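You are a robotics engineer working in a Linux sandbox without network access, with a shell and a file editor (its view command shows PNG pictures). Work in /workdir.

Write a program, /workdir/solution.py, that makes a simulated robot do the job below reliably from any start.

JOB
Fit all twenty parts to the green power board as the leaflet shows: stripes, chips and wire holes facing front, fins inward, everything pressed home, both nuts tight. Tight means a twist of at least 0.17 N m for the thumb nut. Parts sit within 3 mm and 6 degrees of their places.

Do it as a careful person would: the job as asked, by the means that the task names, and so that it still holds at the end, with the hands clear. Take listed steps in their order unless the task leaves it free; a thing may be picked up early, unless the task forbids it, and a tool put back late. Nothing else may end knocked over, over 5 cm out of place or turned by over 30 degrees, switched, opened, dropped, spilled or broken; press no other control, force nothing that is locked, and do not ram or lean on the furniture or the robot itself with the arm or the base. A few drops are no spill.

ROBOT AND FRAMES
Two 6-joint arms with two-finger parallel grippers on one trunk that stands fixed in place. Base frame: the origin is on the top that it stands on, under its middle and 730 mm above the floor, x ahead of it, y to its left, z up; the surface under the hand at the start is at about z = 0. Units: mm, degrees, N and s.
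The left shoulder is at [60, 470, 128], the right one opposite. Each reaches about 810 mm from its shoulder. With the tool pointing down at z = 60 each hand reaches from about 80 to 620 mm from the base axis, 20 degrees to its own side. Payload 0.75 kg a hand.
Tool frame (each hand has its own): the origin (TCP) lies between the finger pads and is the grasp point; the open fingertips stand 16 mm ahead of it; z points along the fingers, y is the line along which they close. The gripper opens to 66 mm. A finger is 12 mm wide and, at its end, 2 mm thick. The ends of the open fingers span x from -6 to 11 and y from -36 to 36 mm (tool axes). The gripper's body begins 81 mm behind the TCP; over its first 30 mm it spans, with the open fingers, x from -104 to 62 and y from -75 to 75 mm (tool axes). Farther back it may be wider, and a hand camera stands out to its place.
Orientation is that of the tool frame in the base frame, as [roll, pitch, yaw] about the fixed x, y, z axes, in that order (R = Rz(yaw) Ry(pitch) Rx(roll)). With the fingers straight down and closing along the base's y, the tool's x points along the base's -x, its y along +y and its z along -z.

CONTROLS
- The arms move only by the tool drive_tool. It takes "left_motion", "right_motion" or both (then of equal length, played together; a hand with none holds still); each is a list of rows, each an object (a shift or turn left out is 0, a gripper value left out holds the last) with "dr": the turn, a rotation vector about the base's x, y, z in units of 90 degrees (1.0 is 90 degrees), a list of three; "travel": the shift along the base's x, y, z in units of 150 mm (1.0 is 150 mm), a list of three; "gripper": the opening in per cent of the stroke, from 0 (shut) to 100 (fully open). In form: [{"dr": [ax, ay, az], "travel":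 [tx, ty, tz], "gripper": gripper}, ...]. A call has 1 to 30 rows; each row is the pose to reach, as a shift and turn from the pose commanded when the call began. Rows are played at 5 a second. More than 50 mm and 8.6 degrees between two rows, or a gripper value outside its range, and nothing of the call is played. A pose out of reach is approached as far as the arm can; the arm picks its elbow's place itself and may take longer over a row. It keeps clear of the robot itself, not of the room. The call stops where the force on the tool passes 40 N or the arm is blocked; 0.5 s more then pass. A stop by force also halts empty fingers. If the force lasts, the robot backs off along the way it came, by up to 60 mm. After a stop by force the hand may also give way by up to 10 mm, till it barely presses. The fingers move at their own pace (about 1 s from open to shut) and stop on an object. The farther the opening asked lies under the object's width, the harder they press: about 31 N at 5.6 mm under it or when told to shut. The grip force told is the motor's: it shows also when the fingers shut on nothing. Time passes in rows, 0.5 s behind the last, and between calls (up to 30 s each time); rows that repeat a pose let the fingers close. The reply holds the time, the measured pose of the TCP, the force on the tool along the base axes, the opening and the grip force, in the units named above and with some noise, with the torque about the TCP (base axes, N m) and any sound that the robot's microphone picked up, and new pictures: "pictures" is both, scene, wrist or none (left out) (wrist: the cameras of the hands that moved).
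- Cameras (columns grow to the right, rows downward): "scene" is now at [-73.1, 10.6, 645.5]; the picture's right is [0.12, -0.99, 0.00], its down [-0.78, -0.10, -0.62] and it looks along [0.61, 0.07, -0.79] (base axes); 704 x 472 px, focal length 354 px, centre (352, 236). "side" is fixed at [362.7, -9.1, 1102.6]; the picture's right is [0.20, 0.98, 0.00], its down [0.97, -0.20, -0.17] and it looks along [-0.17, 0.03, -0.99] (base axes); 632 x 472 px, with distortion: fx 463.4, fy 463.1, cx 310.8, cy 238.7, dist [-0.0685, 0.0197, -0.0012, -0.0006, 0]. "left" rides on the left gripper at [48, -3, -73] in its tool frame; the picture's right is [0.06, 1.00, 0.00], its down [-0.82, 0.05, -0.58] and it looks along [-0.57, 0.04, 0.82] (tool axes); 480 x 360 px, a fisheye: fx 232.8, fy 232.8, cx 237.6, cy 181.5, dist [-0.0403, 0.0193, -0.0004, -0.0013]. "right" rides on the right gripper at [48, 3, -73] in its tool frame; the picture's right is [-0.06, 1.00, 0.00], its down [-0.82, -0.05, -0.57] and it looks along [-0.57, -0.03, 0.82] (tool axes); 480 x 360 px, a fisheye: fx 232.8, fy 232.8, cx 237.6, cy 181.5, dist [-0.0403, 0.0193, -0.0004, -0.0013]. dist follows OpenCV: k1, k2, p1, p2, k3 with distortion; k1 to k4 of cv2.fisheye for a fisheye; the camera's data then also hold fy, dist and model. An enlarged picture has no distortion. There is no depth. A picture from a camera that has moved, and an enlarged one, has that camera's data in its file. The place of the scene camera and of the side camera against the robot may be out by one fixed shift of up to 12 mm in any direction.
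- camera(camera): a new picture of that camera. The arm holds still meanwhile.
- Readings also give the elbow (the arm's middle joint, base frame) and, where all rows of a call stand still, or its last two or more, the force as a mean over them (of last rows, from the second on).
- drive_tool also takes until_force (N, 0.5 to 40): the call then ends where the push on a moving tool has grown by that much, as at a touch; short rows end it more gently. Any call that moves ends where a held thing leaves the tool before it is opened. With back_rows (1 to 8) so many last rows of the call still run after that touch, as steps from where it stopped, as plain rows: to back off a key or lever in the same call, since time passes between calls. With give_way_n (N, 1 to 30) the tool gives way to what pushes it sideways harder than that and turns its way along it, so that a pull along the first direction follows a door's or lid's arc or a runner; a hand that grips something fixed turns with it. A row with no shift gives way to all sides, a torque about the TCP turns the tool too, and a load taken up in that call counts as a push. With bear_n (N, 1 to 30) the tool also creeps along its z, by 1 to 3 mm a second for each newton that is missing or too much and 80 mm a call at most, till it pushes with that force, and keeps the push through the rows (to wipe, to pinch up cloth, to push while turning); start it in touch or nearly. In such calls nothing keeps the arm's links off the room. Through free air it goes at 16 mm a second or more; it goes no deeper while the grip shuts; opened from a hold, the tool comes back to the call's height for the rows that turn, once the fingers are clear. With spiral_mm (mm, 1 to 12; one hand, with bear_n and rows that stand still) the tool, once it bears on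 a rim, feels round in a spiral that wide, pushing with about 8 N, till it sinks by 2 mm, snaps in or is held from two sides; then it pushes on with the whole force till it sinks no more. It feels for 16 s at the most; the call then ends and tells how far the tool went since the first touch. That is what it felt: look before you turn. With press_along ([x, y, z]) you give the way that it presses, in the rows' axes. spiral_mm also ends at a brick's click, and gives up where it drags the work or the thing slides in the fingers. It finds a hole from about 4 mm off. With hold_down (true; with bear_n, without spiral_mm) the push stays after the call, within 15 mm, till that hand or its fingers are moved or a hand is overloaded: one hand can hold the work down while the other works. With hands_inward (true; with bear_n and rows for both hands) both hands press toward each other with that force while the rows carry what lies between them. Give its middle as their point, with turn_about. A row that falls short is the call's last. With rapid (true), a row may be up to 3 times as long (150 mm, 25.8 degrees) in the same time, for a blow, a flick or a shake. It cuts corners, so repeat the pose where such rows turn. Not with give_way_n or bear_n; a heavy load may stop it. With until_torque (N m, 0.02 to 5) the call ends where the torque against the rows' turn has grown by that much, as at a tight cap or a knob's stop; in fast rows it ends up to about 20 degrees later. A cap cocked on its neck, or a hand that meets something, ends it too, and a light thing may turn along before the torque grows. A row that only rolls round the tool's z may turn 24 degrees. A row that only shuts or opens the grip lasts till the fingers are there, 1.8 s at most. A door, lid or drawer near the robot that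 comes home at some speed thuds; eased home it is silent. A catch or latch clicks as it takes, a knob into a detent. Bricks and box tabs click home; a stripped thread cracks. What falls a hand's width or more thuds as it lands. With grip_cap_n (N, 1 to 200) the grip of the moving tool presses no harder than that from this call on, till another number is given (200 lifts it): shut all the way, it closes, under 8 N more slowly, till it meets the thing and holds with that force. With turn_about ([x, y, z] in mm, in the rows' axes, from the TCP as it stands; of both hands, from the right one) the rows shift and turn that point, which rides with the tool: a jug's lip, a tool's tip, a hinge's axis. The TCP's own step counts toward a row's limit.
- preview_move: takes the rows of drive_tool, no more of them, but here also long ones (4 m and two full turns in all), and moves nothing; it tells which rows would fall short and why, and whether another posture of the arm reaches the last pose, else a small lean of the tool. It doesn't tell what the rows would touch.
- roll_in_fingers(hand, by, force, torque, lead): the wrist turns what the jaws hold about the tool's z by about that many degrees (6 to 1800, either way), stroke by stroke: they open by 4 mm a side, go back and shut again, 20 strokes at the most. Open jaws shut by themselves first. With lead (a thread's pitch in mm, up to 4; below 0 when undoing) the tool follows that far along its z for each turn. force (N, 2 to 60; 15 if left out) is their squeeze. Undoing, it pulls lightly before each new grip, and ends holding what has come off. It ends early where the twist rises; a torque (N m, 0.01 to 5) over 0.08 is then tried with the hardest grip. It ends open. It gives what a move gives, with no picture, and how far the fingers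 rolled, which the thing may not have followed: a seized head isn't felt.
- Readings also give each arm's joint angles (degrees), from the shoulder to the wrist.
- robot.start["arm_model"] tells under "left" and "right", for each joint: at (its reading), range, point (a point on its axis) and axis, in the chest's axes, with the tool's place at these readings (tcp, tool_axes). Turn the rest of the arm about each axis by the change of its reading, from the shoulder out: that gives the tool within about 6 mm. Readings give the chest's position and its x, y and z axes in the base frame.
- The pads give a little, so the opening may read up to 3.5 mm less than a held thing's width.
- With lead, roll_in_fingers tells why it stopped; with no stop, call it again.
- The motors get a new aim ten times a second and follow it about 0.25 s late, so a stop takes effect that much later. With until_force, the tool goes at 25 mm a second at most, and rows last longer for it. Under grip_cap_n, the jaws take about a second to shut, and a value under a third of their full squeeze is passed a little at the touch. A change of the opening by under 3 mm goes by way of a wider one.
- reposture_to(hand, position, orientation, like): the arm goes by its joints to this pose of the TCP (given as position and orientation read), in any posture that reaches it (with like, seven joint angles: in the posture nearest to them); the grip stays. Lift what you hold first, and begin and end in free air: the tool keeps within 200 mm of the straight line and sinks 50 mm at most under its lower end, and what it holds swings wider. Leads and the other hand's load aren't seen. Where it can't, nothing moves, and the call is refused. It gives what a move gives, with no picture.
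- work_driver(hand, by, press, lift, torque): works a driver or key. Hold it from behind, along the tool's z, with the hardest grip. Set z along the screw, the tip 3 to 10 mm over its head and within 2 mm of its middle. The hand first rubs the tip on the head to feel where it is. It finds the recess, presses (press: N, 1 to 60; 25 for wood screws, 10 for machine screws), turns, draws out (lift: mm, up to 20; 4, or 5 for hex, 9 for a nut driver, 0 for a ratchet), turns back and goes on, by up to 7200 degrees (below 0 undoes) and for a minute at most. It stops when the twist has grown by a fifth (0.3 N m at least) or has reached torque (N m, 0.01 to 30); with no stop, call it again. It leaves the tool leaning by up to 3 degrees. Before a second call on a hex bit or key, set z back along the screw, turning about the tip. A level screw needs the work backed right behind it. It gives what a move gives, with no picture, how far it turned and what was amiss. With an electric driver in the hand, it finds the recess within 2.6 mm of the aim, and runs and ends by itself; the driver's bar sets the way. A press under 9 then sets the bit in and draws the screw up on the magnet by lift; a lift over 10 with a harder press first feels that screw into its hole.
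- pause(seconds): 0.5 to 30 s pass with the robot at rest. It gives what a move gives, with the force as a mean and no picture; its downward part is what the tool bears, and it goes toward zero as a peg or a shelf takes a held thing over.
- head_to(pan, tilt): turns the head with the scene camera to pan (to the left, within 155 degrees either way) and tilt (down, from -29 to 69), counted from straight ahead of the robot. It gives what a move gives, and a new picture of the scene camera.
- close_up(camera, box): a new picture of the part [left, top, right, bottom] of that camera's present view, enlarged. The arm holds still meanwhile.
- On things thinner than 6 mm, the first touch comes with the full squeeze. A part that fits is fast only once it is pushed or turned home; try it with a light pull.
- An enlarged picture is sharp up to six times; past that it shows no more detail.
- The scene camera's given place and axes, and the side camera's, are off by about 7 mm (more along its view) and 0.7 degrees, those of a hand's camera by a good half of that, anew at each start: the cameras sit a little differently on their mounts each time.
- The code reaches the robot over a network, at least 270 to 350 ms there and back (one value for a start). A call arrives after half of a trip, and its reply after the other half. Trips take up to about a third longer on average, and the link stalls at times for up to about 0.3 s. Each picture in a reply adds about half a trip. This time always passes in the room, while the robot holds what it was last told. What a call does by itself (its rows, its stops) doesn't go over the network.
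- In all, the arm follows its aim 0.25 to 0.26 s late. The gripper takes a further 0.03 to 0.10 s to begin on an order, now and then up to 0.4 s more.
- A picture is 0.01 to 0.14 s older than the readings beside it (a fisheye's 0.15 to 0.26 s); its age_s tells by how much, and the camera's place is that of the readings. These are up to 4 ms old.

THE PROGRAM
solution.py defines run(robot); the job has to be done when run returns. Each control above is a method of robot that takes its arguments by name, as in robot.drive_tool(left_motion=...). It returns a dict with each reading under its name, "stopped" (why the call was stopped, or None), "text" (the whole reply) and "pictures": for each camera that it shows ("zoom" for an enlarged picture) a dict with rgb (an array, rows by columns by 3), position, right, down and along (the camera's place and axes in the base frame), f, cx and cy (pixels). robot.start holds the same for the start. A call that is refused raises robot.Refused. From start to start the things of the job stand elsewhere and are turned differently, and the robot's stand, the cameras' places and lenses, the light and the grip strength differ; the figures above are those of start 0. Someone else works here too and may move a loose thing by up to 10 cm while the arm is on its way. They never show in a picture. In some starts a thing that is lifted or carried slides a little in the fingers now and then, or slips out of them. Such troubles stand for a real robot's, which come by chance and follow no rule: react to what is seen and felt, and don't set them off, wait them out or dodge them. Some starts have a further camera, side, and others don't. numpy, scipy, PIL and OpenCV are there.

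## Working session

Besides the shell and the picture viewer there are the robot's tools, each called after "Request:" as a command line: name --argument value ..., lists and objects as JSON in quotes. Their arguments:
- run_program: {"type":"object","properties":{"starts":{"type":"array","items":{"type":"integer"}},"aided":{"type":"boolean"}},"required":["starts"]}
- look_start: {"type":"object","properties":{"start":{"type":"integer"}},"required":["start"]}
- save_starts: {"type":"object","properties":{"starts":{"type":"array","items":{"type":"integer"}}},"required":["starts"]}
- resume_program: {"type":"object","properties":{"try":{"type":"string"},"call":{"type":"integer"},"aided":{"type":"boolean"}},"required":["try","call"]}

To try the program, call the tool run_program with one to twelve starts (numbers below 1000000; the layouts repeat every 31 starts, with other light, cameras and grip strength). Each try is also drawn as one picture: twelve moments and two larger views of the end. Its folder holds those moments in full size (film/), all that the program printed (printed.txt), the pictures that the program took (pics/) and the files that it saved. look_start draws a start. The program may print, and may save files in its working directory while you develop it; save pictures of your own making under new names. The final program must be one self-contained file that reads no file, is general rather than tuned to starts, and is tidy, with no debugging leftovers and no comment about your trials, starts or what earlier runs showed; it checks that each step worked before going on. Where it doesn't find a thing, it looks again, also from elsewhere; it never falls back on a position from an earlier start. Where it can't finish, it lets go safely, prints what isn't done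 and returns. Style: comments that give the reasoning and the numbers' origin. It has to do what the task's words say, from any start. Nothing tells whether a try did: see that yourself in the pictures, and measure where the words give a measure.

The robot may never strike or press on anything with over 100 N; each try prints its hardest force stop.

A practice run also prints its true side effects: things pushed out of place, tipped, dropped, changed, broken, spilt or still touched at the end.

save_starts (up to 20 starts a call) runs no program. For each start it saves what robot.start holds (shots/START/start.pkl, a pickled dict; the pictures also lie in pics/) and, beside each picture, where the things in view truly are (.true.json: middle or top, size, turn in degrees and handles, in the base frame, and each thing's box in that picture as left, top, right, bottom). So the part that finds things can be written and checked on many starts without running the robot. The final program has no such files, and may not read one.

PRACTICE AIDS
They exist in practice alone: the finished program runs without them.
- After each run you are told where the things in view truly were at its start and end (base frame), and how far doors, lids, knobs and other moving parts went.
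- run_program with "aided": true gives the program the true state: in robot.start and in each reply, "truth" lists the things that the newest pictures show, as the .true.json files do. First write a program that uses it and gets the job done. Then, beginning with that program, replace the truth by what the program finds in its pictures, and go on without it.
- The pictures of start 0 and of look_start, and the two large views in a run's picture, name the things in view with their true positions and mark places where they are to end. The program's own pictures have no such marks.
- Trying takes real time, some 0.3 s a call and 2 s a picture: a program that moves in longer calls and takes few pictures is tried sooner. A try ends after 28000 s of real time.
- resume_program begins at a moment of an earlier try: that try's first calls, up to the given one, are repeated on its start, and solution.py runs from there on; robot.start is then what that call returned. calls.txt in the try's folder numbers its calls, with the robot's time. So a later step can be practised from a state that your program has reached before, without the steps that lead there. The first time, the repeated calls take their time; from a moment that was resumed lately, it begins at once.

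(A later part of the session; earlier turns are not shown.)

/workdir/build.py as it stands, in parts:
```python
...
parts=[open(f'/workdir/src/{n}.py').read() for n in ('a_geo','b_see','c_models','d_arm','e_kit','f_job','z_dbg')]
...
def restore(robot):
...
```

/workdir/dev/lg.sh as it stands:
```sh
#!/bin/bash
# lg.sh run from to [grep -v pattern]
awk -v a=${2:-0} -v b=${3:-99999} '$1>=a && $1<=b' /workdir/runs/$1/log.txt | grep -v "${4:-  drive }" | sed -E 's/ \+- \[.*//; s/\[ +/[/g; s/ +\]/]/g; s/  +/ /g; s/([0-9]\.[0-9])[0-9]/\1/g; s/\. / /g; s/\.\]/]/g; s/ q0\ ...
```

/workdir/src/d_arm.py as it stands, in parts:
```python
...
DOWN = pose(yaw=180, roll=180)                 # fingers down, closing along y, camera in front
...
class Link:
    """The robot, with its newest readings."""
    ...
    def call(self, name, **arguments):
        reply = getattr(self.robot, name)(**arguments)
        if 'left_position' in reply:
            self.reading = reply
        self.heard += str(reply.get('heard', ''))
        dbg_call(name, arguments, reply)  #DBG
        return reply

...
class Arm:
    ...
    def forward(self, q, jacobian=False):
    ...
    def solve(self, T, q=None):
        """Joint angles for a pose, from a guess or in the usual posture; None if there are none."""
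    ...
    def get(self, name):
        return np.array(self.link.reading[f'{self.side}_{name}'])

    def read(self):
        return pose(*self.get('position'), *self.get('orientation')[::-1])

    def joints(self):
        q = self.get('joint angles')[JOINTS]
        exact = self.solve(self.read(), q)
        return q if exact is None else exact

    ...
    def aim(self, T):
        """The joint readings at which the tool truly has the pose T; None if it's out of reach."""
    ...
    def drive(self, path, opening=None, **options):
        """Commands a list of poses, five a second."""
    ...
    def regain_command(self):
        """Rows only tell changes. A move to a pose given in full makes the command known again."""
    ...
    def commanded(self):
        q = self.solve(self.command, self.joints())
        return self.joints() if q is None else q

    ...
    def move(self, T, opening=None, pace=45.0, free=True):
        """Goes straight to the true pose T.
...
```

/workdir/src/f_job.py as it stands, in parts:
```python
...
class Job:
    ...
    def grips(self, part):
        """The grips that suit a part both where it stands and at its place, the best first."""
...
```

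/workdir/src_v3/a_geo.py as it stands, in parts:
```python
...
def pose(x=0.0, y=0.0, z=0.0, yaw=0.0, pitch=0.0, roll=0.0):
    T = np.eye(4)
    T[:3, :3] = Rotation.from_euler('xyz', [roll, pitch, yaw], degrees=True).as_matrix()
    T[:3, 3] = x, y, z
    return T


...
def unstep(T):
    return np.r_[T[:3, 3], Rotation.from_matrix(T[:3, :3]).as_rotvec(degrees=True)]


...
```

```bash
cd /workdir; for d in runs/028_start*; do echo -n "${d##*_}: "; grep -h "twist\|GRIP .*nut" $d/log.txt | awk '{ if ($3=="GRIP") printf " | "; else printf "%.2f@%d/%.0f ", $4,$5,$6 }'; echo; done; grep -h "until_torque" runs/028_start38/log.txt | grep stopped | head -2 | cut -c1-600
```

```text
start31:  | 0.31@-114/21 0.36@-122/21 0.41@-130/21  | 0.38@-122/21 0.43@-130/21 
start32:  | 0.28@-118/20 0.32@-126/20 0.38@-134/20 0.39@-142/20  | 0.24@0/20 0.25@-8/20 0.36@-16/20 0.39@-24/20 
start33:  | 0.26@-102/20 0.26@-110/20 0.34@-117/20 0.37@-125/20 0.44@-133/20  | 0.42@-140/20 0.44@-148/20 
start34:  |  | 0.26@-151/21 0.21@139/22 0.08@131/21 0.34@103/20 0.41@96/20 0.40@88/20 
start35:  |  | 0.23@-127/20 0.31@-135/20 0.34@-143/20 0.33@118/20 0.47@111/20 0.43@103/21 
start36:  | 0.23@-145/20 0.08@136/21 0.24@116/20 0.30@109/20 0.30@101/20 0.40@93/20 0.43@85/20  | 0.24@109/20 0.31@102/20 0.38@94/20 0.41@86/20 
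start37:  | 0.24@-102/20 0.28@-110/20 0.33@-118/20 0.36@-126/20 0.42@-134/21  | 0.33@-66/20 0.28@-74/21 0.00@-82/21 0.05@-93/16 0.04@-107/0 0.25@140/22 0.19@132/22 0.08@123/22 0.32@96/21 0.30@88/22 0.24@80/22 0.10@71/22 0.07@63/21 0.37@48/21 0.38@41/22 
start38:  | 0.26@-80/22 0.33@-88/22 0.25@-96/22 0.14@-105/22 0.01@-113/21 0.40@-127/20 0.40@-135/20  | 0.26@-80/20 0.25@-88/20 0.09@-97/20 0.08@-129/0 0.13@-132/30 0.26@-139/30 0.25@-147/30 0.09@98/17 0.36@-48/15 0.32@143/22 0.23@134/22 0.10@125/21 0.06@117/20 0.26@105/20 0.40@98/21 0.37@90/21 
start39:  |  | 0.23@-112/20 0.25@-120/20 0.30@-128/20 0.36@-136/20 0.38@-144/20 
start40:  | 0.28@-105/21 0.32@-112/21 0.38@-120/21 0.37@-128/21  | 0.04@-109/20 0.25@-123/20 0.35@-131/20 0.40@-138/20 
start41: 
start42:  | 0.34@-52/20 0.39@-60/20 0.47@-67/21  | 0.29@-70/21 0.24@-79/22 0.20@-87/22 0.10@-95/22 0.09@-103/21 0.39@-113/21 0.51@-120/21 
466 681s    drive l 15 {'until_torque': 0.15} [361.4, 52.7, 94.1] F [1.8, -2.6, 1.7] o 21.8 33.4 stopped in row 12 (left hand): the torque grew by the amount asked; the commanded pose is now the measured one
472 690s    drive l 2 {'until_torque': 0.15} [361.3, 53.7, 94.1] F [1.4, -0.5, 0.1] o 20.2 32.9 stopped in row 2 (left hand): the torque grew by the amount asked; the commanded pose is now the measured one
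```

```bash
cd /workdir; python - <<'E'
import numpy as np
for s in (31,32,38,40):
    A=np.loadtxt(f'runs/028_start{s}/arm.txt',ndmin=2); print(A.shape)
E
cat runs/028_start38/printed.txt | head -30; tail -3 runs/028_start38/calls.txt
```

```text
(0, 1)
(0, 1)
(0, 1)
(0, 1)
845 1235.2 s close_up
846 1235.7 s close_up
847 1236.1 s close_up<stdin>:3: UserWarning: loadtxt: input contained no data: "runs/028_start31/arm.txt"
<stdin>:3: UserWarning: loadtxt: input contained no data: "runs/028_start32/arm.txt"
<stdin>:3: UserWarning: loadtxt: input contained no data: "runs/028_start38/arm.txt"
<stdin>:3: UserWarning: loadtxt: input contained no data: "runs/028_start40/arm.txt"
```

```bash
cd /workdir; n=$(grep "GRIP right thumb" runs/028_start35/log.txt | cut -d' ' -f1); W=135 dev/lg.sh 028_start35 $((n-28)) 545 "fit \|xxxx" | sed -E 's/stopped in row.*/STOP/' | grep -v "drive" | tail -75
```

```text
405 601s moved [0.4 -0.4 0.9 -0.1 -0.0 -0.1] sag [-0.3 0.3 2.0 0.3 -1.1 -0.3] 
405 601s sink [-0.5 -0.4 3.8 -0.0 0.1 -0.1] [1.5 -0.6 2.2]
406 603s moved [0.3 -0.4 1.2 0.1 -0.1 -0.0] sag [-0.3 0.3 2.0 0.3 -1.1 -0.3] 
406 603s sink [-0.4 -0.3 0.2 -0.1 -0.1 -0.0] [0.4 -1.1 3.5]
407 604s pressed 6 [-0.6 -0.3 -0.2 -0.2 -0.1 -0.0] [5.6 -5.8 14.6] 
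409 606s SITS clamp bar q.9 [-0.8 -0.1 -0.1 -0.1 -0.0 0.1]
411 610s moved [0.9 0.1 -1.9 -0.1 -0.0 -0.1] sag [-0.3 0.3 2.0 0.3 -1.1 -0.3] 
412 610s RESULT clamp bar q.9 [-0.7 -0.4 -0.0 0.1 -0.4 -0.0]
412 610s GRIP right thumb nut (315, 0, 6.0, 61)
413 612s moved [0.1 -0.7 -0.9 -0.2 -0.0 -0.1] sag [-0.3 0.3 2.1 0.4 -1.1 -0.4] 
414 615s moved [-0.4 0.2 -0.0 -0.0 -0.6 -0.4] sag [-0.0 0.3 0.5 -0.2 0.0 -0.0] far
415 616s moved [-2.3 1.0 -0.1 -0.1 -0.9 0.3] sag [-0.1 0.0 0.8 -0.1 -0.2 -0.1] 
417 619s moved [-1.1 -0.2 0.9 -0.0 -0.4 0.0] sag [-0.1 -0.2 1.1 -0.0 -0.4 -0.1] 
419 621s moved [-0.7 1.1 -0.4 -0.1 -0.5 0.0] sag [-0.3 -0.4 1.4 0.0 -0.7 -0.3] 
420 622s shut [0.9 0 1.3 0 -0.4 -0] width 23 21.8
421 624s moved [0.3 -1.1 -1.9 -0.0 0.0 -0.1] sag [-0.3 -0.4 1.4 0.0 -0.7 -0.3] 
423 627s moved [-2.4 -1.3 -0.6 -0.0 -0.1 -0.4] sag [-0.2 -0.6 1.7 0.0 -0.8 -0.4] 
424 630s moved [-0.5 2.4 -0.0 0.0 -0.5 -0.0] sag [-0.0 0.7 1.2 -0.0 -0.3 -0.1] far
426 630s hold [-1.1 0.0 -0.8 -0.2 0.4 -0.1]
427 632s moved [-2.4 0.7 -1.3 -0.1 -0.6 0.0] sag [-0.1 0.4 1.5 -0.0 -0.6 -0.1] 
428 634s moved [-2.1 0.8 -1.2 -0.0 -0.5 0.0] sag [-0.1 0.1 1.8 -0.0 -0.9 -0.1] 
429 635s moved [-2.1 0.1 -3.2 -0.0 -0.2 0.0] sag [-0.1 -0.1 2.1 -0.0 -1.2 -0.1] 
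431 635s hold [-1.1 0.0 -0.9 -0.0 0.8 -0.0]
432 637s moved [-0.4 -0.8 -0.6 -0.0 -0.4 -0.0] sag [-0.1 -0.3 2.4 -0.0 -1.4 -0.1] 
433 638s moved [-0.2 -0.8 -2.1 -0.0 -0.2 -0.0] sag [-0.0 -0.3 2.7 -0.0 -1.7 -0.1] 
434 640s moved [-0.2 -0.8 -2.3 -0.0 -0.2 -0.0] sag [-0.0 -0.4 3.0 -0.0 -2 -0.1] 
435 641s moved [-0.1 -0.5 -3.6 0.0 0.0 0.1] sag [0.0 -0.3 3.3 -0.0 -2.3 -0.1] 
436 642s moved [-0.4 -0.3 -0.3 -0 -0.0 0.2] sag [0.0 -0.3 3.3 -0.0 -2.3 -0.1] 
436 642s sink [-0.5 0.0 4.5 -0.0 -0.0 0.2] [2.9 -3.4 8.2]
437 644s pressed 6 [-0.5 0.1 4.6 -0.1 0.0 0.5] [1.9 -1.7 14.2] 
439 646s SITS right thumb nut q.9 [0.0 0.1 0.0 0.0 0.1 -0.1]
443 655s nut at 3.8 False
444 657s moved [-0.4 -1.0 2.4 0.4 -1.9 0.2] sag [0.0 -0.0 3.0 -0.0 -2 -0.0] 
445 658s moved [-0.1 -0.2 -0.7 0.6 -1.8 0.0] sag [0.0 0.2 2.7 -0.1 -1.7 -0.0] 
450 664s nut at 3.5 False
451 666s moved [-0.1 -0.1 0.4 0.5 -1.7 -0.1] sag [0.0 0.5 2.4 -0.2 -1.4 -0.1] 
456 671s nut at 4.6 False
457 673s moved [0.8 -0.0 2.8 0.3 -1.3 -0.1] sag [0.1 0.8 2.1 -0.4 -1.1 -0.1] 
458 674s moved [0.7 -0.1 3 0.3 -0.7 0.2] sag [0.1 1.0 1.8 -0.4 -0.8 -0.0] 
459 676s moved [1.0 -0.6 3.3 0.2 -0.7 0.1] sag [0.0 1.2 1.5 -0.4 -0.5 -0.0] 
460 677s moved [0.8 -0.1 3.9 0.2 -0.7 -0.0] sag [0.0 1.4 1.2 -0.4 -0.2 -0.0] 
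465 682s nut at 4.7 False
466 684s moved [0.0 0.5 4.1 0.0 -0.3 0.0] sag [0.0 1.4 0.9 -0.5 0.1 -0.0] 
467 685s moved [-0.4 0 5.1 -0.0 0.0 0.0] sag [0.1 1.3 0.6 -0.5 0.4 0.0] 
468 687s moved [-0.6 0.4 2.5 0.1 -0.0 0.0] sag [0.1 1.4 0.3 -0.5 0.7 0.0] 
469 688s moved [-0.0 -0.5 1.0 -0.1 -0.1 0.0] sag [0.1 1.4 0.1 -0.5 0.8 0.0] 
474 694s nut at 3.7 False
475 696s moved [-0.2 0.1 0.2 0.0 0.0 0.0] sag [0.1 1.4 0.1 -0.5 0.8 0.0] 
480 702s nut at 3.4 False
481 704s moved [-0.3 -0.3 0.0 -0.2 0.2 -0] sag [0.1 1.3 0.3 -0.5 0.6 0.0] 
486 709s nut at 3.3 False
487 711s moved [1.2 1.0 -0.2 0 -0.0 -0.0] sag [0.1 1.2 0.6 -0.5 0.5 0.1] 
488 712s moved [0.6 0.7 -0.1 0.1 -0.1 -0.0] sag [0.1 1.1 0.6 -0.5 0.5 0.1] 
493 718s nut at 3.3 False
494 720s moved [0.9 0.2 -0.7 0.0 -0.4 0.0] sag [0.1 1.2 0.5 -0.6 0.7 0.1] 
499 726s nut at 3.6 False
500 727s moved [-0.1 0.2 0.2 0.1 -0.0 0.0] sag [0.1 1.2 0.5 -0.5 0.8 0.1] 
505 733s nut at 3.1 False
506 735s moved [0.2 -0.0 -0.6 -0.0 0.0 -0.0] sag [0.1 1.2 0.6 -0.6 0.8 0.1] 
511 741s nut at 2.9 False
512 743s moved [-1.1 1.0 2.7 0.1 0.2 -0.0] sag [0.1 1.2 0.4 -0.4 0.9 0.1] 
513 744s moved [-0.7 -0.6 -0.7 -0.1 -0.0 -0.1] sag [0.1 1.3 0.3 -0.5 0.9 0.1] 
518 750s nut at 3.0 False
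519 752s moved [1.2 0.8 -1.8 0.2 -0.5 -0.0] sag [0.1 1.4 0.3 -0.5 1.1 0.1] 
520 754s moved [-1.7 -0.6 0.9 -0.1 0.2 -0.0] sag [0.1 1.5 0.3 -0.5 1.1 0.1] 
521 755s moved [-0.1 -0.3 -1.5 -0.1 0.1 -0.0] sag [0.1 1.4 0.4 -0.5 1.0 0.1] 
526 760s nut at 3.0 False
527 762s moved [-1.3 -0.9 2.9 -0.1 0.4 0.0] sag [0.1 1.4 0.2 -0.5 1.0 0.1] 
528 764s moved [-1.3 -1.6 1.6 -0.2 0.4 -0.0] sag [0.1 1.4 0.1 -0.5 0.9 0.1] 
529 765s moved [2.1 0.4 -3.7 0.0 -0.3 0] sag [0.1 1.4 0.4 -0.5 0.7 0.1] 
530 766s moved [1.2 -0.2 0.0 0.0 -0.2 0.0] sag [0.1 1.4 0.4 -0.5 0.8 0.1] 
535 772s nut at 3.4 False
536 773s moved [0.0 -0.3 0.4 -0.0 -0.0 0.0] sag [0.1 1.4 0.4 -0.5 0.8 0.1] 
541 779s nut at 3.6 False
542 781s moved [-0.1 -0.8 0.7 -0.1 0.0 -0.0] sag [0.1 1.4 0.3 -0.6 0.9 0.0] 
```

```bash
cd /workdir; grep -rh "joints allow" runs/*/log.txt runs/*/printed.txt 2>/dev/null | cut -c1-520 | head -3; W=175 dev/lg.sh 028_start35 426 446 "fit \|xxxx" | sed -E 's/stopped in row.*/STOP/'
```

```text
1 2s    drive l 5  [344.6, 498.3, 277.0] F [-4.3, -1.7, -3.8] o 40.1 0.0  left joints allow a turn about the tool's z of=[160.0, -180.0]
3 4s    drive r 4  [354.1, -501.5, 274.0] F [-0.2, 0.9, -4.7] o 40.1 0.1  right joints allow a turn about the tool's z of=[180.0, -160.0]
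12 15s    drive l 13  [278.6, 136.0, 181.2] F [-3.6, 6.5, -2.3] o 66.0 0.1  left joints allow a turn about the tool's z of=[230.0, -110.0]
426 630s hold [-1.1 0.0 -0.8 -0.2 0.4 -0.1]
427 632s drive l 3 [364.0, 47.7, 110.4] F [-2.8, 3.2, 0.2] o 21.8 33.0 
427 632s moved [-2.4 0.7 -1.3 -0.1 -0.6 0.0] sag [-0.1 0.4 1.5 -0.0 -0.6 -0.1] 
428 634s drive l 2 [364.3, 47.6, 110.5] F [-5.8, 9.0, -2.7] o 21.8 33.1 
428 634s moved [-2.1 0.8 -1.2 -0.0 -0.5 0.0] sag [-0.1 0.1 1.8 -0.0 -0.9 -0.1] 
429 635s drive l 2 [363.7, 47.1, 108.5] F [-5.7, 9.4, -1.6] o 21.8 33.1 
429 635s moved [-2.1 0.1 -3.2 -0.0 -0.2 0.0] sag [-0.1 -0.1 2.1 -0.0 -1.2 -0.1] 
431 635s hold [-1.1 0.0 -0.9 -0.0 0.8 -0.0]
432 637s drive l 2 [364.3, 45.7, 107.2] F [0.2, -0.3, 1.6] o 21.8 33.0 
432 637s moved [-0.4 -0.8 -0.6 -0.0 -0.4 -0.0] sag [-0.1 -0.3 2.4 -0.0 -1.4 -0.1] 
433 638s drive l 2 [364.4, 45.5, 105.6] F [-1.1, 2.2, 2.0] o 21.8 32.6 
433 638s moved [-0.2 -0.8 -2.1 -0.0 -0.2 -0.0] sag [-0.0 -0.3 2.7 -0.0 -1.7 -0.1] 
434 640s drive l 2 [364.4, 45.5, 105.4] F [-3.4, 3.0, 0.0] o 21.8 33.1 
434 640s moved [-0.2 -0.8 -2.3 -0.0 -0.2 -0.0] sag [-0.0 -0.4 3.0 -0.0 -2 -0.1] 
435 641s drive l 2 [364.7, 45.7, 104.2] F [-5.9, 9.8, -2.7] o 21.8 33.6 
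435 641s moved [-0.1 -0.5 -3.6 0.0 0.0 0.1] sag [0.0 -0.3 3.3 -0.0 -2.3 -0.1] 
436 642s drive l 3 [364.7, 46.0, 96.8] F [2.9, -3.4, 8.2] o 21.8 33.1 
436 642s moved [-0.4 -0.3 -0.3 -0 -0.0 0.2] sag [0.0 -0.3 3.3 -0.0 -2.3 -0.1] 
436 642s sink [-0.5 0.0 4.5 -0.0 -0.0 0.2] [2.9 -3.4 8.2]
437 644s drive l 5 [364.7, 46.1, 96.8] F [2.9, -3.9, 16.8] o 21.8 32.7 
437 644s pressed 6 [-0.5 0.1 4.6 -0.1 0.0 0.5] [1.9 -1.7 14.2] 
438 646s drive l 5 [364.7, 46.0, 96.9] F [0.7, -0.2, 0.1] o 21.8 32.8 
439 646s SITS right thumb nut q.9 [0.0 0.1 0.0 0.0 0.1 -0.1]
440 649s drive l 8 {'until_torque': 0.1} [364.4, 45.9, 104.0] F [-6.5, 10.2, -2.6] o 21.8 32.8 
441 651s drive l 4 [363.8, 47.0, 112.0] F [-6.4, 10.7, -2.8] o 33.7 0.1 
442 655s drive l 15 [364.5, 46.8, 110.1] F [-7.1, 9.7, -2.6] o 33.7 0.1 
443 655s nut at 3.8 False
444 657s drive l 3 [364.3, 49.0, 99.2] F [6.3, -8.9, 0.7] o 33.7 0.0 
444 657s moved [-0.4 -1.0 2.4 0.4 -1.9 0.2] sag [0.0 -0.0 3.0 -0.0 -2 -0.0] 
445 658s drive l 2 [363.5, 49.2, 96.0] F [7.0, -11.5, 0.4] o 33.7 0.1 
445 658s moved [-0.1 -0.2 -0.7 0.6 -1.8 0.0] sag [0.0 0.2 2.7 -0.1 -1.7 -0.0] 
446 660s drive l 1 [363.3, 49.1, 95.8] F [5.0, -8.4, 0.0] o 4.1 32.6 
```

```bash
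cd /workdir; cat > exp/stair.py <<'E'
def run(robot):
    link = Link(robot); arm = Arm(link, 'left')
    out = open('stair.txt', 'w')
    def log(tag):
        q = arm.joints(); c = arm.commanded()
        print(tag, (c - base).round(2), (q - base).round(2), arm.get('force'), arm.get('ft_torque'), file=out, flush=True)
    for roll in (0, 155):
        q = arm.solve(pose(364, 46, 140) @ DOWN); q[5] = roll
        arm.move(arm.forward(q)); base = q.copy(); print('base', base, file=out)
        arm.drive([arm.forward(base)] * 3); log('at')
        d = np.array([0, 0, -0.3, 0, 0.3, 0])
        for k in range(1, 9):
            arm.drive([arm.forward(base + d * (k - 1)), arm.forward(base + d * k)]); log('up')
        arm.drive([arm.command] * 6); log('hold')
        link.call('pause', seconds=3); log('pause')
        arm.roll(20); log('roll'); arm.roll(-20); log('roll')
        for k in range(7, -1, -1):
            arm.drive([arm.forward(base + d * (k + 1)), arm.forward(base + d * k)]); log('down')
        arm.drive([arm.command] * 6); log('hold')
        arm.roll(20); log('roll'); arm.roll(-20); log('roll')
E
python build.py exp/stair.py
```

```text
(no output)
```

Request:
run_program --starts '[35]'

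```text
start 35: the program ran to its end; ended at 78 s after 51 calls; force stops 0; side effects: none; picture: runs/029_start35/film.png
truly, at the start (base frame, mm): transistor heat sink middle [332.0, 424.0, 32.0], turned -94.0 degrees; transistor heat sink middle [322.0, 294.0, 32.0], turned -94.0 degrees; cooling fan middle [391.0, 283.0, 39.0], turned -4.0 degrees; clamp bar middle [400.0, 403.0, 19.0], turned -94.0 degrees; film capacitor middle [274.0, 458.0, 24.0], turned -94.0 degrees; film capacitor middle [269.0, 389.0, 24.0], turned -94.0 degrees; large transformer middle [392.0, -245.0, 33.0], turned -87.0 degrees; small transformer middle [320.0, -369.0, 24.0], turned -87.0 degrees; ring choke middle [396.0, -333.0, 31.0], turned 3.0 degrees; relay middle [254.0, -369.0, 22.0], turned -87.0 degrees; thumb nut middle [264.0, 325.0, 22.0], turned -94.0 degrees; thumb nut middle [259.0, 265.0, 22.0], turned -94.0 degrees; striped capacitor middle [213.0, 464.0, 34.0], turned -94.0 degrees; striped capacitor middle [208.0, 400.0, 34.0], turned -4.0 degrees; striped capacitor middle [203.0, 337.0, 34.0], turned 86.0 degrees; striped capacitor middle [198.0, 273.0, 34.0], turned -94.0 degrees
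truly, at the end (base frame, mm): transistor heat sink middle [332.0, 424.0, 32.0], turned -94.0 degrees; transistor heat sink middle [322.0, 294.0, 32.0], turned -94.0 degrees; cooling fan middle [391.0, 283.0, 39.0], turned -4.0 degrees; clamp bar middle [400.0, 403.0, 19.0], turned -94.0 degrees; film capacitor middle [274.0, 458.0, 24.0], turned -94.0 degrees; film capacitor middle [269.0, 389.0, 24.0], turned -94.0 degrees; large transformer middle [392.0, -245.0, 33.0], turned -87.0 degrees; small transformer middle [320.0, -369.0, 24.0], turned -87.0 degrees; ring choke middle [396.0, -333.0, 31.0], turned 3.0 degrees; relay middle [254.0, -369.0, 22.0], turned -87.0 degrees; thumb nut middle [264.0, 325.0, 22.0], turned -94.0 degrees; thumb nut middle [259.0, 265.0, 22.0], turned -94.0 degrees; striped capacitor middle [213.0, 464.0, 34.0], turned -94.0 degrees; striped capacitor middle [208.0, 400.0, 34.0], turned -4.0 degrees; striped capacitor middle [203.0, 337.0, 34.0], turned 86.0 degrees; striped capacitor middle [198.0, 273.0, 34.0], turned -94.0 degrees
```

```bash
cd /workdir; sed -E 's/\[ +/[/g; s/  +/ /g' runs/029_start35/stair.txt | cut -c1-150
```

```text
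base [54.36 35.23 54.58 0.04 90.21 0. ]
at [-0. -0. 0. -0. -0. 0.] [-0.2 -0.28 1.29 -0.04 -0.59 -0.18] [-0.3 0.6 1.2] [0.1 0.09 -0.01]
up [-0. -0. -0.3 0. 0.3 0. ] [-0.19 -0.27 1.31 -0.04 -0.62 -0.27] [-5.5 7.8 -2.6] [-0.22 -0.14 0.03]
up [-0. -0. -0.6 0. 0.6 0. ] [-0.13 -0.25 1.29 -0.04 -0.53 -0.21] [-5.2 6. -2.1] [-0.16 -0.09 0. ]
up [-0. -0. -0.9 0. 0.9 0. ] [-0.12 -0.23 1.26 -0.04 -0.51 -0.2 ] [-4.4 7.5 -2.5] [-0.16 -0.17 -0.04]
up [-0. -0. -1.2 0. 1.2 0. ] [-0.11 -0.25 1.27 -0.04 -0.41 -0.19] [-3.4 5.9 -2.3] [-0.17 -0.18 -0.02]
up [-0. -0. -1.5 0. 1.5 0. ] [-0.09 -0.17 0.48 -0.04 0.3 -0.07] [-5.3 8.5 -3.5] [-0.17 -0.15 -0.03]
up [-0. -0. -1.8 -0. 1.8 0. ] [-0.03 -0.14 -0.12 -0.04 0.78 -0. ] [-6. 7.8 -4. ] [-0.15 -0.11 0.01]
up [-0. -0. -2.1 -0. 2.1 -0. ] [0.04 -0.14 -0.66 -0.04 1.21 0.06] [-5.6 9.2 -3.3] [-0.13 -0.14 -0.01]
up [0. -0. -2.4 -0. 2.4 -0. ] [0.05 -0.13 -0.72 -0.04 1.37 -0.02] [-5.6 7.9 -3.6] [-0.17 -0.1 -0.02]
hold [0. -0. -2.4 -0. 2.4 -0. ] [0.07 -0.06 -0.88 -0.04 1.46 -0. ] [-4.1 7.4 -2.6] [-0.11 -0.13 -0.02]
pause [0. -0. -2.4 -0. 2.4 -0. ] [0.09 -0.09 -0.87 -0.04 1.38 0.01] [-3.3 4.7 -2.2] [-0.22 -0.08 -0.05]
roll [0. 0.01 -2.41 -0.02 2.4 -20. ] [0.07 0.2 -1.61 0.2 1.93 -19. ] [-6.2 9. -3.5] [-0.02 -0.03 0.08]
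roll [0. -0. -2.4 0. 2.4 0. ] [0.04 0.21 -1.74 0.05 2.25 -0.93] [-6. 11.4 -4.9] [-0.28 -0.11 -0.11]
down [0. -0. -2.1 0. 2.1 0. ] [-0. 0.32 -1.66 0.16 1.96 -0.38] [3. -3.4 2.7] [0.18 0.08 -0.03]
down [0. -0. -1.8 0. 1.8 0. ] [-0.03 0.25 -1.16 0.16 1.53 -0.21] [2. -4. 3.5] [0.18 0.12 -0.02]
down [0. -0. -1.5 0. 1.5 0. ] [-0.03 0.34 -1.05 0.16 1.43 -0.21] [3. -4.9 3.8] [0.21 0.09 -0.01]
down [0. -0. -1.2 0. 1.2 0. ] [-0.05 0.34 -0.89 0.16 1.17 -0.22] [1.7 -1.9 2.4] [0.24 0.12 -0.03]
down [0. -0. -0.9 0. 0.9 0. ] [-0.03 0.34 -0.4 0.16 0.58 -0.21] [2.1 -3.6 2.6] [0.2 0.08 -0.01]
down [0. -0. -0.6 0. 0.6 0. ] [-0.02 0.38 -0.18 0.16 0.42 -0.2 ] [2.4 -4. 2.7] [0.16 0.11 -0.01]
down [0. -0. -0.3 0. 0.3 0. ] [-0.04 0.29 0.22 0.16 0.11 -0.22] [2.6 -4.1 2.9] [0.21 0.13 -0.02]
down [0. -0. 0. 0. -0. 0.] [-0.02 0.38 0.54 0.16 -0.2 -0.2 ] [3.1 -4.5 3.1] [0.22 0.07 0. ]
hold [0. -0. 0. 0. -0. 0.] [0.01 0.34 0.7 0.16 -0.31 -0.17] [2.2 -3.6 2.8] [0.18 0.08 0.02]
roll [0. 0.01 -0.01 -0.02 0. -20. ] [-0.02 0.37 0.65 0.22 -0.28 -19.3 ] [-2.8 3.2 0. ] [-0.02 0.02 0.04]
roll [0. -0. 0. -0. -0. 0.] [0.02 0.42 0.61 0.16 -0.21 -0.56] [2.9 -4.6 2.7] [0.16 0.08 -0.01]
base [54.36 35.23 54.58 0.04 90.21 155. ]
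at [-0. -0. 0. 0. -0. -0.] [0.02 0.67 -0.74 -0.39 1.04 0.04] [-1.4 2.2 -0.3] [0.02 -0.06 0.01]
up [-0. -0. -0.3 0. 0.3 -0. ] [0.04 0.68 -0.71 -0.39 1.01 0.05] [-4.6 5.9 -0.4] [-0.06 -0.11 -0.01]
up [-0. -0. -0.6 0. 0.6 -0. ] [0.06 0.73 -0.78 -0.43 1.12 0.07] [-4.4 7.6 -2.9] [-0.17 -0.19 -0.01]
up [-0. -0. -0.9 0. 0.9 -0. ] [0.05 0.74 -1. -0.43 1.54 0.07] [-6.3 8.2 -3.8] [-0.15 -0.17 0. ]
up [-0. -0. -1.2 -0. 1.2 -0. ] [0.07 0.69 -1.04 -0.38 1.77 0.09] [-6. 9. -3.7] [-0.16 -0.17 0. ]
up [-0. -0. -1.5 -0. 1.5 -0. ] [0.09 0.7 -1.09 -0.38 1.81 0.11] [-3.1 5. -1.9] [-0.14 -0.16 -0.02]
up [-0. -0. -1.8 -0. 1.8 -0. ] [0.1 0.78 -1.25 -0.37 2.11 0.12] [-5.1 7.7 -3.7] [-0.17 -0.17 -0.03]
up [-0. -0. -2.1 -0. 2.1 -0. ] [0.14 0.84 -1.97 -0.42 2.64 0.15] [-6.1 9.4 -2.6] [-0.17 -0.16 -0.03]
up [-0. -0. -2.4 -0. 2.4 -0. ] [0.12 0.83 -1.98 -0.33 2.7 0.14] [-6.4 8.3 -4.4] [-0.16 -0.18 -0.02]
hold [-0. -0. -2.4 -0. 2.4 -0. ] [0.16 0.8 -2.28 -0.37 2.9 0.17] [-5.4 8.4 -3.5] [-0.15 -0.15 -0.01]
pause [-0. -0. -2.4 0. 2.4 -0. ] [0.17 0.89 -2.52 -0.37 3.04 0.18] [-4.2 6.1 -1.9] [-0.14 -0.16 -0.01]
roll [-0. -0.01 -2.39 0.01 2.4 -20. ] [0.22 0.84 -2.28 -0.48 2.87 -19.17] [3.9 -4.9 3. ] [0.18 0.16 0.03]
roll [0. -0. -2.4 0. 2.4 0. ] [0.2 0.96 -2.75 -0.26 3.16 -0.48] [-5.7 10.1 -3.9] [-0.31 -0.18 -0.13]
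down [0. -0. -2.1 0. 2.1 0. ] [0.19 0.97 -2.76 -0.26 3.15 -0.39] [-1.2 2.6 0.3] [-0.05 0.08 -0.13]
down [0. -0. -1.8 -0. 1.8 0. ] [0.21 0.98 -2.74 -0.3 2.99 -0.28] [-0.1 1.3 1.6] [-0.04 0.15 -0.12]
down [-0. -0. -1.5 0. 1.5 0. ] [0.2 0.92 -2.51 -0.3 2.6 -0.19] [1.7 -2.2 2.6] [0.13 0.16 -0.06]
down [-0. -0. -1.2 0. 1.2 -0. ] [0.2 0.97 -2.27 -0.3 2.32 0.01] [2.2 -2. 2.8] [0.21 0.11 -0.02]
down [-0. -0. -0.9 0. 0.9 -0. ] [0.19 0.98 -2.1 -0.3 2.13 0.01] [1.9 -2.4 3.1] [0.19 0.12 0. ]
down [-0. -0. -0.6 0. 0.6 -0. ] [0.18 1.05 -1.26 -0.29 1.67 0.11] [2.9 -3.1 3. ] [0.16 0.13 0. ]
down [-0. -0. -0.3 0. 0.3 -0. ] [0.17 0.98 -0.88 -0.24 1.27 0.1 ] [2.9 -3.1 2.6] [0.22 0.11 -0.01]
down [-0. -0. 0. 0. -0. -0.] [0.16 0.94 -0.38 -0.24 0.82 0.09] [2.6 -4.1 2.9] [0.17 0.1 0. ]
hold [-0. -0. 0. 0. -0. -0.] [0.18 0.99 -0.37 -0.29 0.85 0.11] [2.1 -2.9 2.8] [0.19 0.11 -0.03]
roll [-0. -0.01 0.01 0.01 0. -20. ] [0.2 0.94 -0.14 -0.41 0.56 -19.28] [3.2 -3.5 2.6] [0.08 0.1 0.03]
roll [0. -0. 0. 0. -0. 0.] [0.2 1.03 -0.28 -0.3 0.7 -0.47] [-2. 2.4 -0.7] [-0.05 -0.09 0.01]
```

```bash
cd /workdir; cat > exp/stair.py <<'E'
def run(robot):
    link = Link(robot); arm = Arm(link, 'left')
    out = open('stair.txt', 'w')
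    q = arm.solve(pose(364, 46, 150) @ DOWN); base = q.copy()
    arm.move(arm.forward(q))
    for d in (np.array([0, 0, -0.3, 0, 0.3, 0]), np.array([0, -0.2, 0.4, 0, -0.2, 0])):
      for delta, n in ((0, 1), (0, 3), (0.4, 1), (1.5, 1), (1.5, 3), (5, 1)):
        arm.drive([arm.forward(base)] * 2); arm.roll(20); arm.roll(-20)
        rows = []
        for k in [0, 1, 2, 3, 4, 5, 6, 5, 4, 3, 2, 1, 0, -1]:
            T = arm.forward(base + d * k)
            arm.drive([T @ pose(yaw=delta), T @ pose(yaw=-delta)] * n + [T])
            rows.append(np.r_[arm.joints() - arm.commanded(), (arm.read() - arm.command)[2, 3]])
        rows = np.array(rows)
        print('d', d[1:5], 'delta', delta, n, file=out)
        for name, j in (('sh', 1), ('el', 2), ('wr', 4), ('z ', 6)):
            print(' ', name, ' '.join('%5.2f' % v for v in rows[:, j]), file=out, flush=True)
E
python build.py exp/stair.py
```

```text
(no output)
```

Request:
run_program --starts '[35]'

```text
start 35: the program ran to its end; ended at 332 s after 205 calls; force stops 0; side effects: none; picture: runs/030_start35/film.png
truly, at the start (base frame, mm): transistor heat sink middle [332.0, 424.0, 32.0], turned -94.0 degrees; transistor heat sink middle [322.0, 294.0, 32.0], turned -94.0 degrees; cooling fan middle [391.0, 283.0, 39.0], turned -4.0 degrees; clamp bar middle [400.0, 403.0, 19.0], turned -94.0 degrees; film capacitor middle [274.0, 458.0, 24.0], turned -94.0 degrees; film capacitor middle [269.0, 389.0, 24.0], turned -94.0 degrees; large transformer middle [392.0, -245.0, 33.0], turned -87.0 degrees; small transformer middle [320.0, -369.0, 24.0], turned -87.0 degrees; ring choke middle [396.0, -333.0, 31.0], turned 3.0 degrees; relay middle [254.0, -369.0, 22.0], turned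 -87.0 degrees; thumb nut middle [264.0, 325.0, 22.0], turned -94.0 degrees; thumb nut middle [259.0, 265.0, 22.0], turned -94.0 degrees; striped capacitor middle [213.0, 464.0, 34.0], turned -94.0 degrees; striped capacitor middle [208.0, 400.0, 34.0], turned -4.0 degrees; striped capacitor middle [203.0, 337.0, 34.0], turned 86.0 degrees; striped capacitor middle [198.0, 273.0, 34.0], turned -94.0 degrees
truly, at the end (base frame, mm): transistor heat sink middle [332.0, 424.0, 32.0], turned -94.0 degrees; transistor heat sink middle [322.0, 294.0, 32.0], turned -94.0 degrees; cooling fan middle [391.0, 283.0, 39.0], turned -4.0 degrees; clamp bar middle [400.0, 403.0, 19.0], turned -94.0 degrees; film capacitor middle [274.0, 458.0, 24.0], turned -94.0 degrees; film capacitor middle [269.0, 389.0, 24.0], turned -94.0 degrees; large transformer middle [392.0, -245.0, 33.0], turned -87.0 degrees; small transformer middle [320.0, -369.0, 24.0], turned -87.0 degrees; ring choke middle [396.0, -333.0, 31.0], turned 3.0 degrees; relay middle [254.0, -369.0, 22.0], turned -87.0 degrees; thumb nut middle [264.0, 325.0, 22.0], turned -94.0 degrees; thumb nut middle [259.0, 265.0, 22.0], turned -94.0 degrees; striped capacitor middle [213.0, 464.0, 34.0], turned -94.0 degrees; striped capacitor middle [208.0, 400.0, 34.0], turned -4.0 degrees; striped capacitor middle [203.0, 337.0, 34.0], turned 86.0 degrees; striped capacitor middle [198.0, 273.0, 34.0], turned -94.0 degrees
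```

```bash
cd /workdir; cat runs/030_start35/stair.txt
```

```text
d [ 0.  -0.3  0.   0.3] delta 0 1
  sh -0.21 -0.09 -0.13 -0.08  0.02  0.02  0.08  0.17  0.15  0.07  0.13  0.19  0.18  0.26
  el  1.46  1.26  1.66  1.68  1.70  1.60  1.12  0.60  0.35  0.19 -0.02  0.06  0.17  0.11
  wr -0.88 -0.66 -0.80 -0.87 -0.77 -0.75 -0.46 -0.04  0.17  0.19  0.20  0.20  0.10  0.22
  z  -5.70 -5.77 -7.44 -8.01 -9.08 -8.54 -6.51 -4.64 -3.18 -1.61 -1.04 -2.07 -2.50 -2.93
d [ 0.  -0.3  0.   0.3] delta 0 3
  sh  0.30  0.34  0.29  0.28  0.39  0.40  0.36  0.38  0.40  0.40  0.41  0.42  0.35  0.49
  el  0.73  0.96  1.32  1.63  1.04  1.26  1.38  1.03  0.75  0.51  0.45  0.28  0.68  0.60
  wr -0.20 -0.47 -0.78 -0.80 -0.47 -0.62 -0.64 -0.31 -0.33 -0.09 -0.17 -0.10 -0.20 -0.13
  z  -6.50 -8.07 -9.54 -11.01 -8.98 -10.24 -10.51 -8.84 -7.58 -6.31 -6.04 -5.27 -6.70 -7.63
d [ 0.  -0.3  0.   0.3] delta 0.4 1
  sh  0.48  0.54  0.58  0.50  0.55  0.58  0.53  0.54  0.55  0.60  0.66  0.52  0.51  0.68
  el  0.69  0.77  0.67  0.88  0.53  0.73  1.09  0.77  0.52  0.38  0.08  0.37  0.36  0.32
  wr -0.16 -0.24 -0.18 -0.23 -0.07 -0.30 -0.47 -0.15  0.00  0.09  0.27  0.04  0.06  0.15
  z  -8.00 -8.87 -8.74 -9.11 -7.78 -9.04 -10.51 -8.84 -7.68 -7.41 -6.44 -6.67 -6.50 -7.83
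d [ 0.  -0.3  0.   0.3] delta 1.5 1
  sh  0.68  0.57  0.60  0.63  0.63  0.62  0.65  0.62  0.58  0.58  0.60  0.62  0.62  0.51
  el  1.00  1.23  1.55  1.66  1.61  1.64  1.47  1.21  0.95  0.49  0.35  0.05  0.08  0.43
  wr -0.63 -0.67 -0.94 -0.79 -0.72 -0.75 -0.78 -0.62 -0.55 -0.08  0.04  0.32  0.30  0.06
  z  -11.40 -11.57 -13.54 -14.31 -14.08 -14.14 -13.61 -11.94 -10.28 -7.81 -7.24 -5.87 -6.00 -6.83
d [ 0.  -0.3  0.   0.3] delta 1.5 3
  sh  0.64  0.61  0.66  0.60  0.64  0.65  0.62  0.58  0.59  0.57  0.49  0.47  0.50  0.58
  el  1.11  1.34  1.51  1.31  1.23  1.45  1.52  1.20  1.46  1.19  1.05  0.81  0.88  0.50
  wr -0.62 -0.82 -0.87 -0.62 -0.69 -0.83 -0.73 -0.60 -0.84 -0.63 -0.49 -0.37 -0.36 -0.00
  z  -11.60 -12.57 -13.84 -12.31 -12.28 -13.44 -13.51 -11.54 -12.98 -11.41 -9.94 -8.47 -9.10 -7.83
d [ 0.  -0.3  0.   0.3] delta 5 1
  sh  0.59  0.53  0.49  0.53  0.61  0.57  0.63  0.62  0.52  0.64  0.65  0.52  0.62  0.59
  el  1.16  1.40  1.30  1.50  1.39  1.39  1.38  1.04  0.87  0.59  0.52  0.52  0.55  0.66
  wr -0.68 -0.63 -0.72 -0.82 -0.73 -0.81 -0.66 -0.31 -0.35 -0.10 -0.01 -0.22 -0.15 -0.40
  z  -11.40 -12.07 -11.24 -12.61 -12.78 -12.44 -12.91 -11.04 -9.28 -8.91 -8.54 -7.47 -8.50 -8.83
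d [-0.2  0.4  0.  -0.2] delta 0 1
  sh  0.57  0.83  1.07  1.24  1.41  1.52  1.69  1.46  1.29  1.07  0.81  0.61  0.44  0.28
  el  0.96  0.45  0.02  0.15  0.23  0.73  0.39  0.76  1.04  1.37  1.55  1.46  1.17  1.45
  wr -0.52 -0.19  0.06  0.13  0.00 -0.16  0.02 -0.21 -0.37 -0.57 -0.64 -0.70 -0.52 -0.63
  z  -10.20 -9.93 -9.85 -11.97 -13.99 -17.51 -17.22 -17.11 -16.99 -16.77 -15.45 -13.13 -10.10 -10.07
d [-0.2  0.4  0.  -0.2] delta 0 3
  sh  0.53  0.67  0.84  1.13  1.27  1.31  1.53  1.26  1.14  0.94  0.72  0.51  0.39  0.21
  el  0.88  0.59  0.68  0.53  0.25  0.53  0.11  0.65  0.79  1.08  1.21  1.17  0.97  0.92
  wr -0.26 -0.19 -0.23 -0.15 -0.01 -0.19  0.06 -0.25 -0.28 -0.51 -0.56 -0.53 -0.35 -0.33
  z  -9.40 -9.13 -11.15 -12.97 -12.79 -14.61 -14.42 -14.71 -14.39 -14.17 -12.85 -10.73 -8.60 -6.67
d [-0.2  0.4  0.  -0.2] delta 0.4 1
  sh  0.41  0.66  0.86  1.05  1.22  1.35  1.56  1.35  1.07  0.88  0.66  0.52  0.28  0.12
  el  0.55  0.73  0.43  0.23  0.79  1.13  0.67  0.69  1.06  1.41  1.45  1.22  1.31  1.60
  wr -0.17 -0.11 -0.00  0.01 -0.23 -0.56 -0.29 -0.33 -0.56 -0.73 -0.76 -0.74 -0.74 -0.87
  z  -6.60 -9.83 -10.05 -10.67 -15.19 -18.11 -17.52 -15.81 -15.19 -15.37 -13.55 -11.03 -9.40 -9.47
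d [-0.2  0.4  0.  -0.2] delta 1.5 1
  sh  0.36  0.64  0.81  0.94  1.14  1.29  1.51  1.28  1.04  0.85  0.67  0.49  0.22 -0.03
  el  1.07  0.98  0.67  0.91  0.86  0.80  0.80  1.24  1.44  1.23  1.33  1.14  1.61  1.47
  wr -0.31 -0.49 -0.38 -0.58 -0.57 -0.58 -0.58 -0.78 -0.77 -0.51 -0.48 -0.28 -0.70 -0.56
  z  -8.90 -10.93 -10.85 -13.27 -14.79 -15.81 -17.82 -18.01 -16.89 -14.07 -12.95 -10.33 -10.40 -7.37
d [-0.2  0.4  0.  -0.2] delta 1.5 3
  sh  0.29  0.57  0.77  0.88  1.08  1.19  1.38  1.21  0.98  0.70  0.55  0.35  0.20  0.02
  el  0.76  0.41  0.26  1.14  0.91  1.42  1.07  1.11  0.69  1.11  1.34  1.41  0.98  1.09
  wr -0.06 -0.13 -0.04 -0.68 -0.45 -0.87 -0.60 -0.55 -0.24 -0.53 -0.62 -0.71 -0.30 -0.45
  z  -6.60 -7.33 -8.35 -13.97 -14.49 -18.11 -18.02 -16.71 -12.49 -12.17 -11.95 -10.53 -6.90 -5.87
d [-0.2  0.4  0.  -0.2] delta 5 1
  sh  0.29  0.56  0.74  0.88  1.10  1.21  1.42  1.13  0.88  0.81  0.60  0.33  0.22  0.06
  el  0.92  0.54  0.16  0.77  0.95  1.07  0.77  1.28  1.28  1.20  1.09  0.98  0.88  1.20
  wr -0.41 -0.16  0.03 -0.32 -0.53 -0.55 -0.48 -0.78 -0.59 -0.55 -0.40 -0.46 -0.25 -0.40
  z  -7.40 -7.83 -7.55 -11.97 -14.89 -16.51 -16.82 -16.91 -14.59 -13.57 -11.15 -8.13 -6.60 -6.77
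```

```bash
cd /workdir; grep -h TROUBLE runs/028_start*/log.txt | cut -c1-100; cat > exp/nogrip.py <<'E'
def run(robot):
    job = restore(robot)
    out = open('out.txt', 'w')
    for k, part in enumerate(job.parts):
        part.state = 'loose'
    for arm in job.arms.values():
        arm.regain_command()
    part = job.parts[17]; arm = job.arms[part.side]
    for p in job.parts[:17]: p.state = 'fitted'
    print(unstep(part.T), file=out)
    arm.move(pose(250, 400, 160) @ DOWN)
    for cost, grip, width, tag in job.grips(part):
        T = part.T @ grip
        outward = np.r_[T[:2, 3] - arm.points[0, :2], 0]
        res = []
        for h in (105, 50, 20, 0, -6):
            q = arm.aim(pose(0, 0, h) @ T)
            if q is None: res.append('None'); continue
            r = robot.preview_move(left_motion=arm.rows([arm.forward(q)]))
            res.append([(k[:40], v) for k, v in r.items() if 'fall short' in k] or 'ok')
        print('%.1f' % cost, tag, arm.aim(T).round(), res, file=out)
    print(r['text'], file=out)
E
python build.py exp/nogrip.py $(ls runs/028_start31/s*_before17.state)
```

```text
360 514s TROUBLE front heat sink lost from the fingers
697 986s TROUBLE striped capacitor 4 no grip reaches it
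744 1128s TROUBLE blue card its mat came along
748 1134s TROUBLE blue card not where it stood
61 32s TROUBLE relay no grip reaches it
381 540s TROUBLE right thumb nut not where it stood
554 797s TROUBLE right thumb nut would not screw down
213 298s TROUBLE ring choke lost from the fingers
233 331s TROUBLE large transformer lost from the fingers
532 751s TROUBLE right thumb nut would not screw down
245 378s TROUBLE ring choke out of reach
```

Request:
run_program --starts '[31]'

```text
start 31: the program ran to its end; ended at 68 s after 212 calls; force stops 0; side effects: none; picture: runs/031_start31/film.png
truly, at the start (base frame, mm): transistor heat sink middle [322.0, 416.0, 32.0], turned -77.0 degrees; transistor heat sink middle [351.0, 288.0, 32.0], turned -77.0 degrees; cooling fan middle [419.0, 298.0, 39.0], turned 13.0 degrees; clamp bar middle [393.0, 416.0, 19.0], turned -77.0 degrees; film capacitor middle [257.0, 431.0, 24.0], turned -77.0 degrees; film capacitor middle [272.0, 364.0, 24.0], turned -77.0 degrees; large transformer middle [357.0, -269.0, 33.0], turned -105.0 degrees; small transformer middle [250.0, -365.0, 24.0], turned -105.0 degrees; ring choke middle [333.0, -354.0, 31.0], turned -15.0 degrees; relay middle [187.0, -344.0, 22.0], turned -105.0 degrees; thumb nut middle [286.0, 301.0, 22.0], turned -77.0 degrees; thumb nut middle [299.0, 242.0, 22.0], turned -77.0 degrees; striped capacitor middle [197.0, 419.0, 34.0], turned -77.0 degrees; striped capacitor middle [211.0, 357.0, 34.0], turned 13.0 degrees; striped capacitor middle [224.0, 294.0, 34.0], turned 103.0 degrees; striped capacitor middle [238.0, 232.0, 34.0], turned -77.0 degrees
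truly, at the end (base frame, mm): transistor heat sink middle [322.0, 416.0, 32.0], turned -77.0 degrees; transistor heat sink middle [351.0, 288.0, 32.0], turned -77.0 degrees; cooling fan middle [419.0, 298.0, 39.0], turned 13.0 degrees; clamp bar middle [393.0, 416.0, 19.0], turned -77.0 degrees; film capacitor middle [257.0, 431.0, 24.0], turned -77.0 degrees; film capacitor middle [272.0, 364.0, 24.0], turned -77.0 degrees; large transformer middle [357.0, -269.0, 33.0], turned -105.0 degrees; small transformer middle [250.0, -365.0, 24.0], turned -105.0 degrees; ring choke middle [333.0, -354.0, 31.0], turned -15.0 degrees; relay middle [187.0, -344.0, 22.0], turned -105.0 degrees; thumb nut middle [286.0, 301.0, 22.0], turned -77.0 degrees; thumb nut middle [299.0, 242.0, 22.0], turned -77.0 degrees; striped capacitor middle [197.0, 419.0, 34.0], turned -77.0 degrees; striped capacitor middle [211.0, 357.0, 34.0], turned 13.0 degrees; striped capacitor middle [224.0, 294.0, 34.0], turned 103.0 degrees; striped capacitor middle [238.0, 232.0, 34.0], turned -77.0 degrees
```

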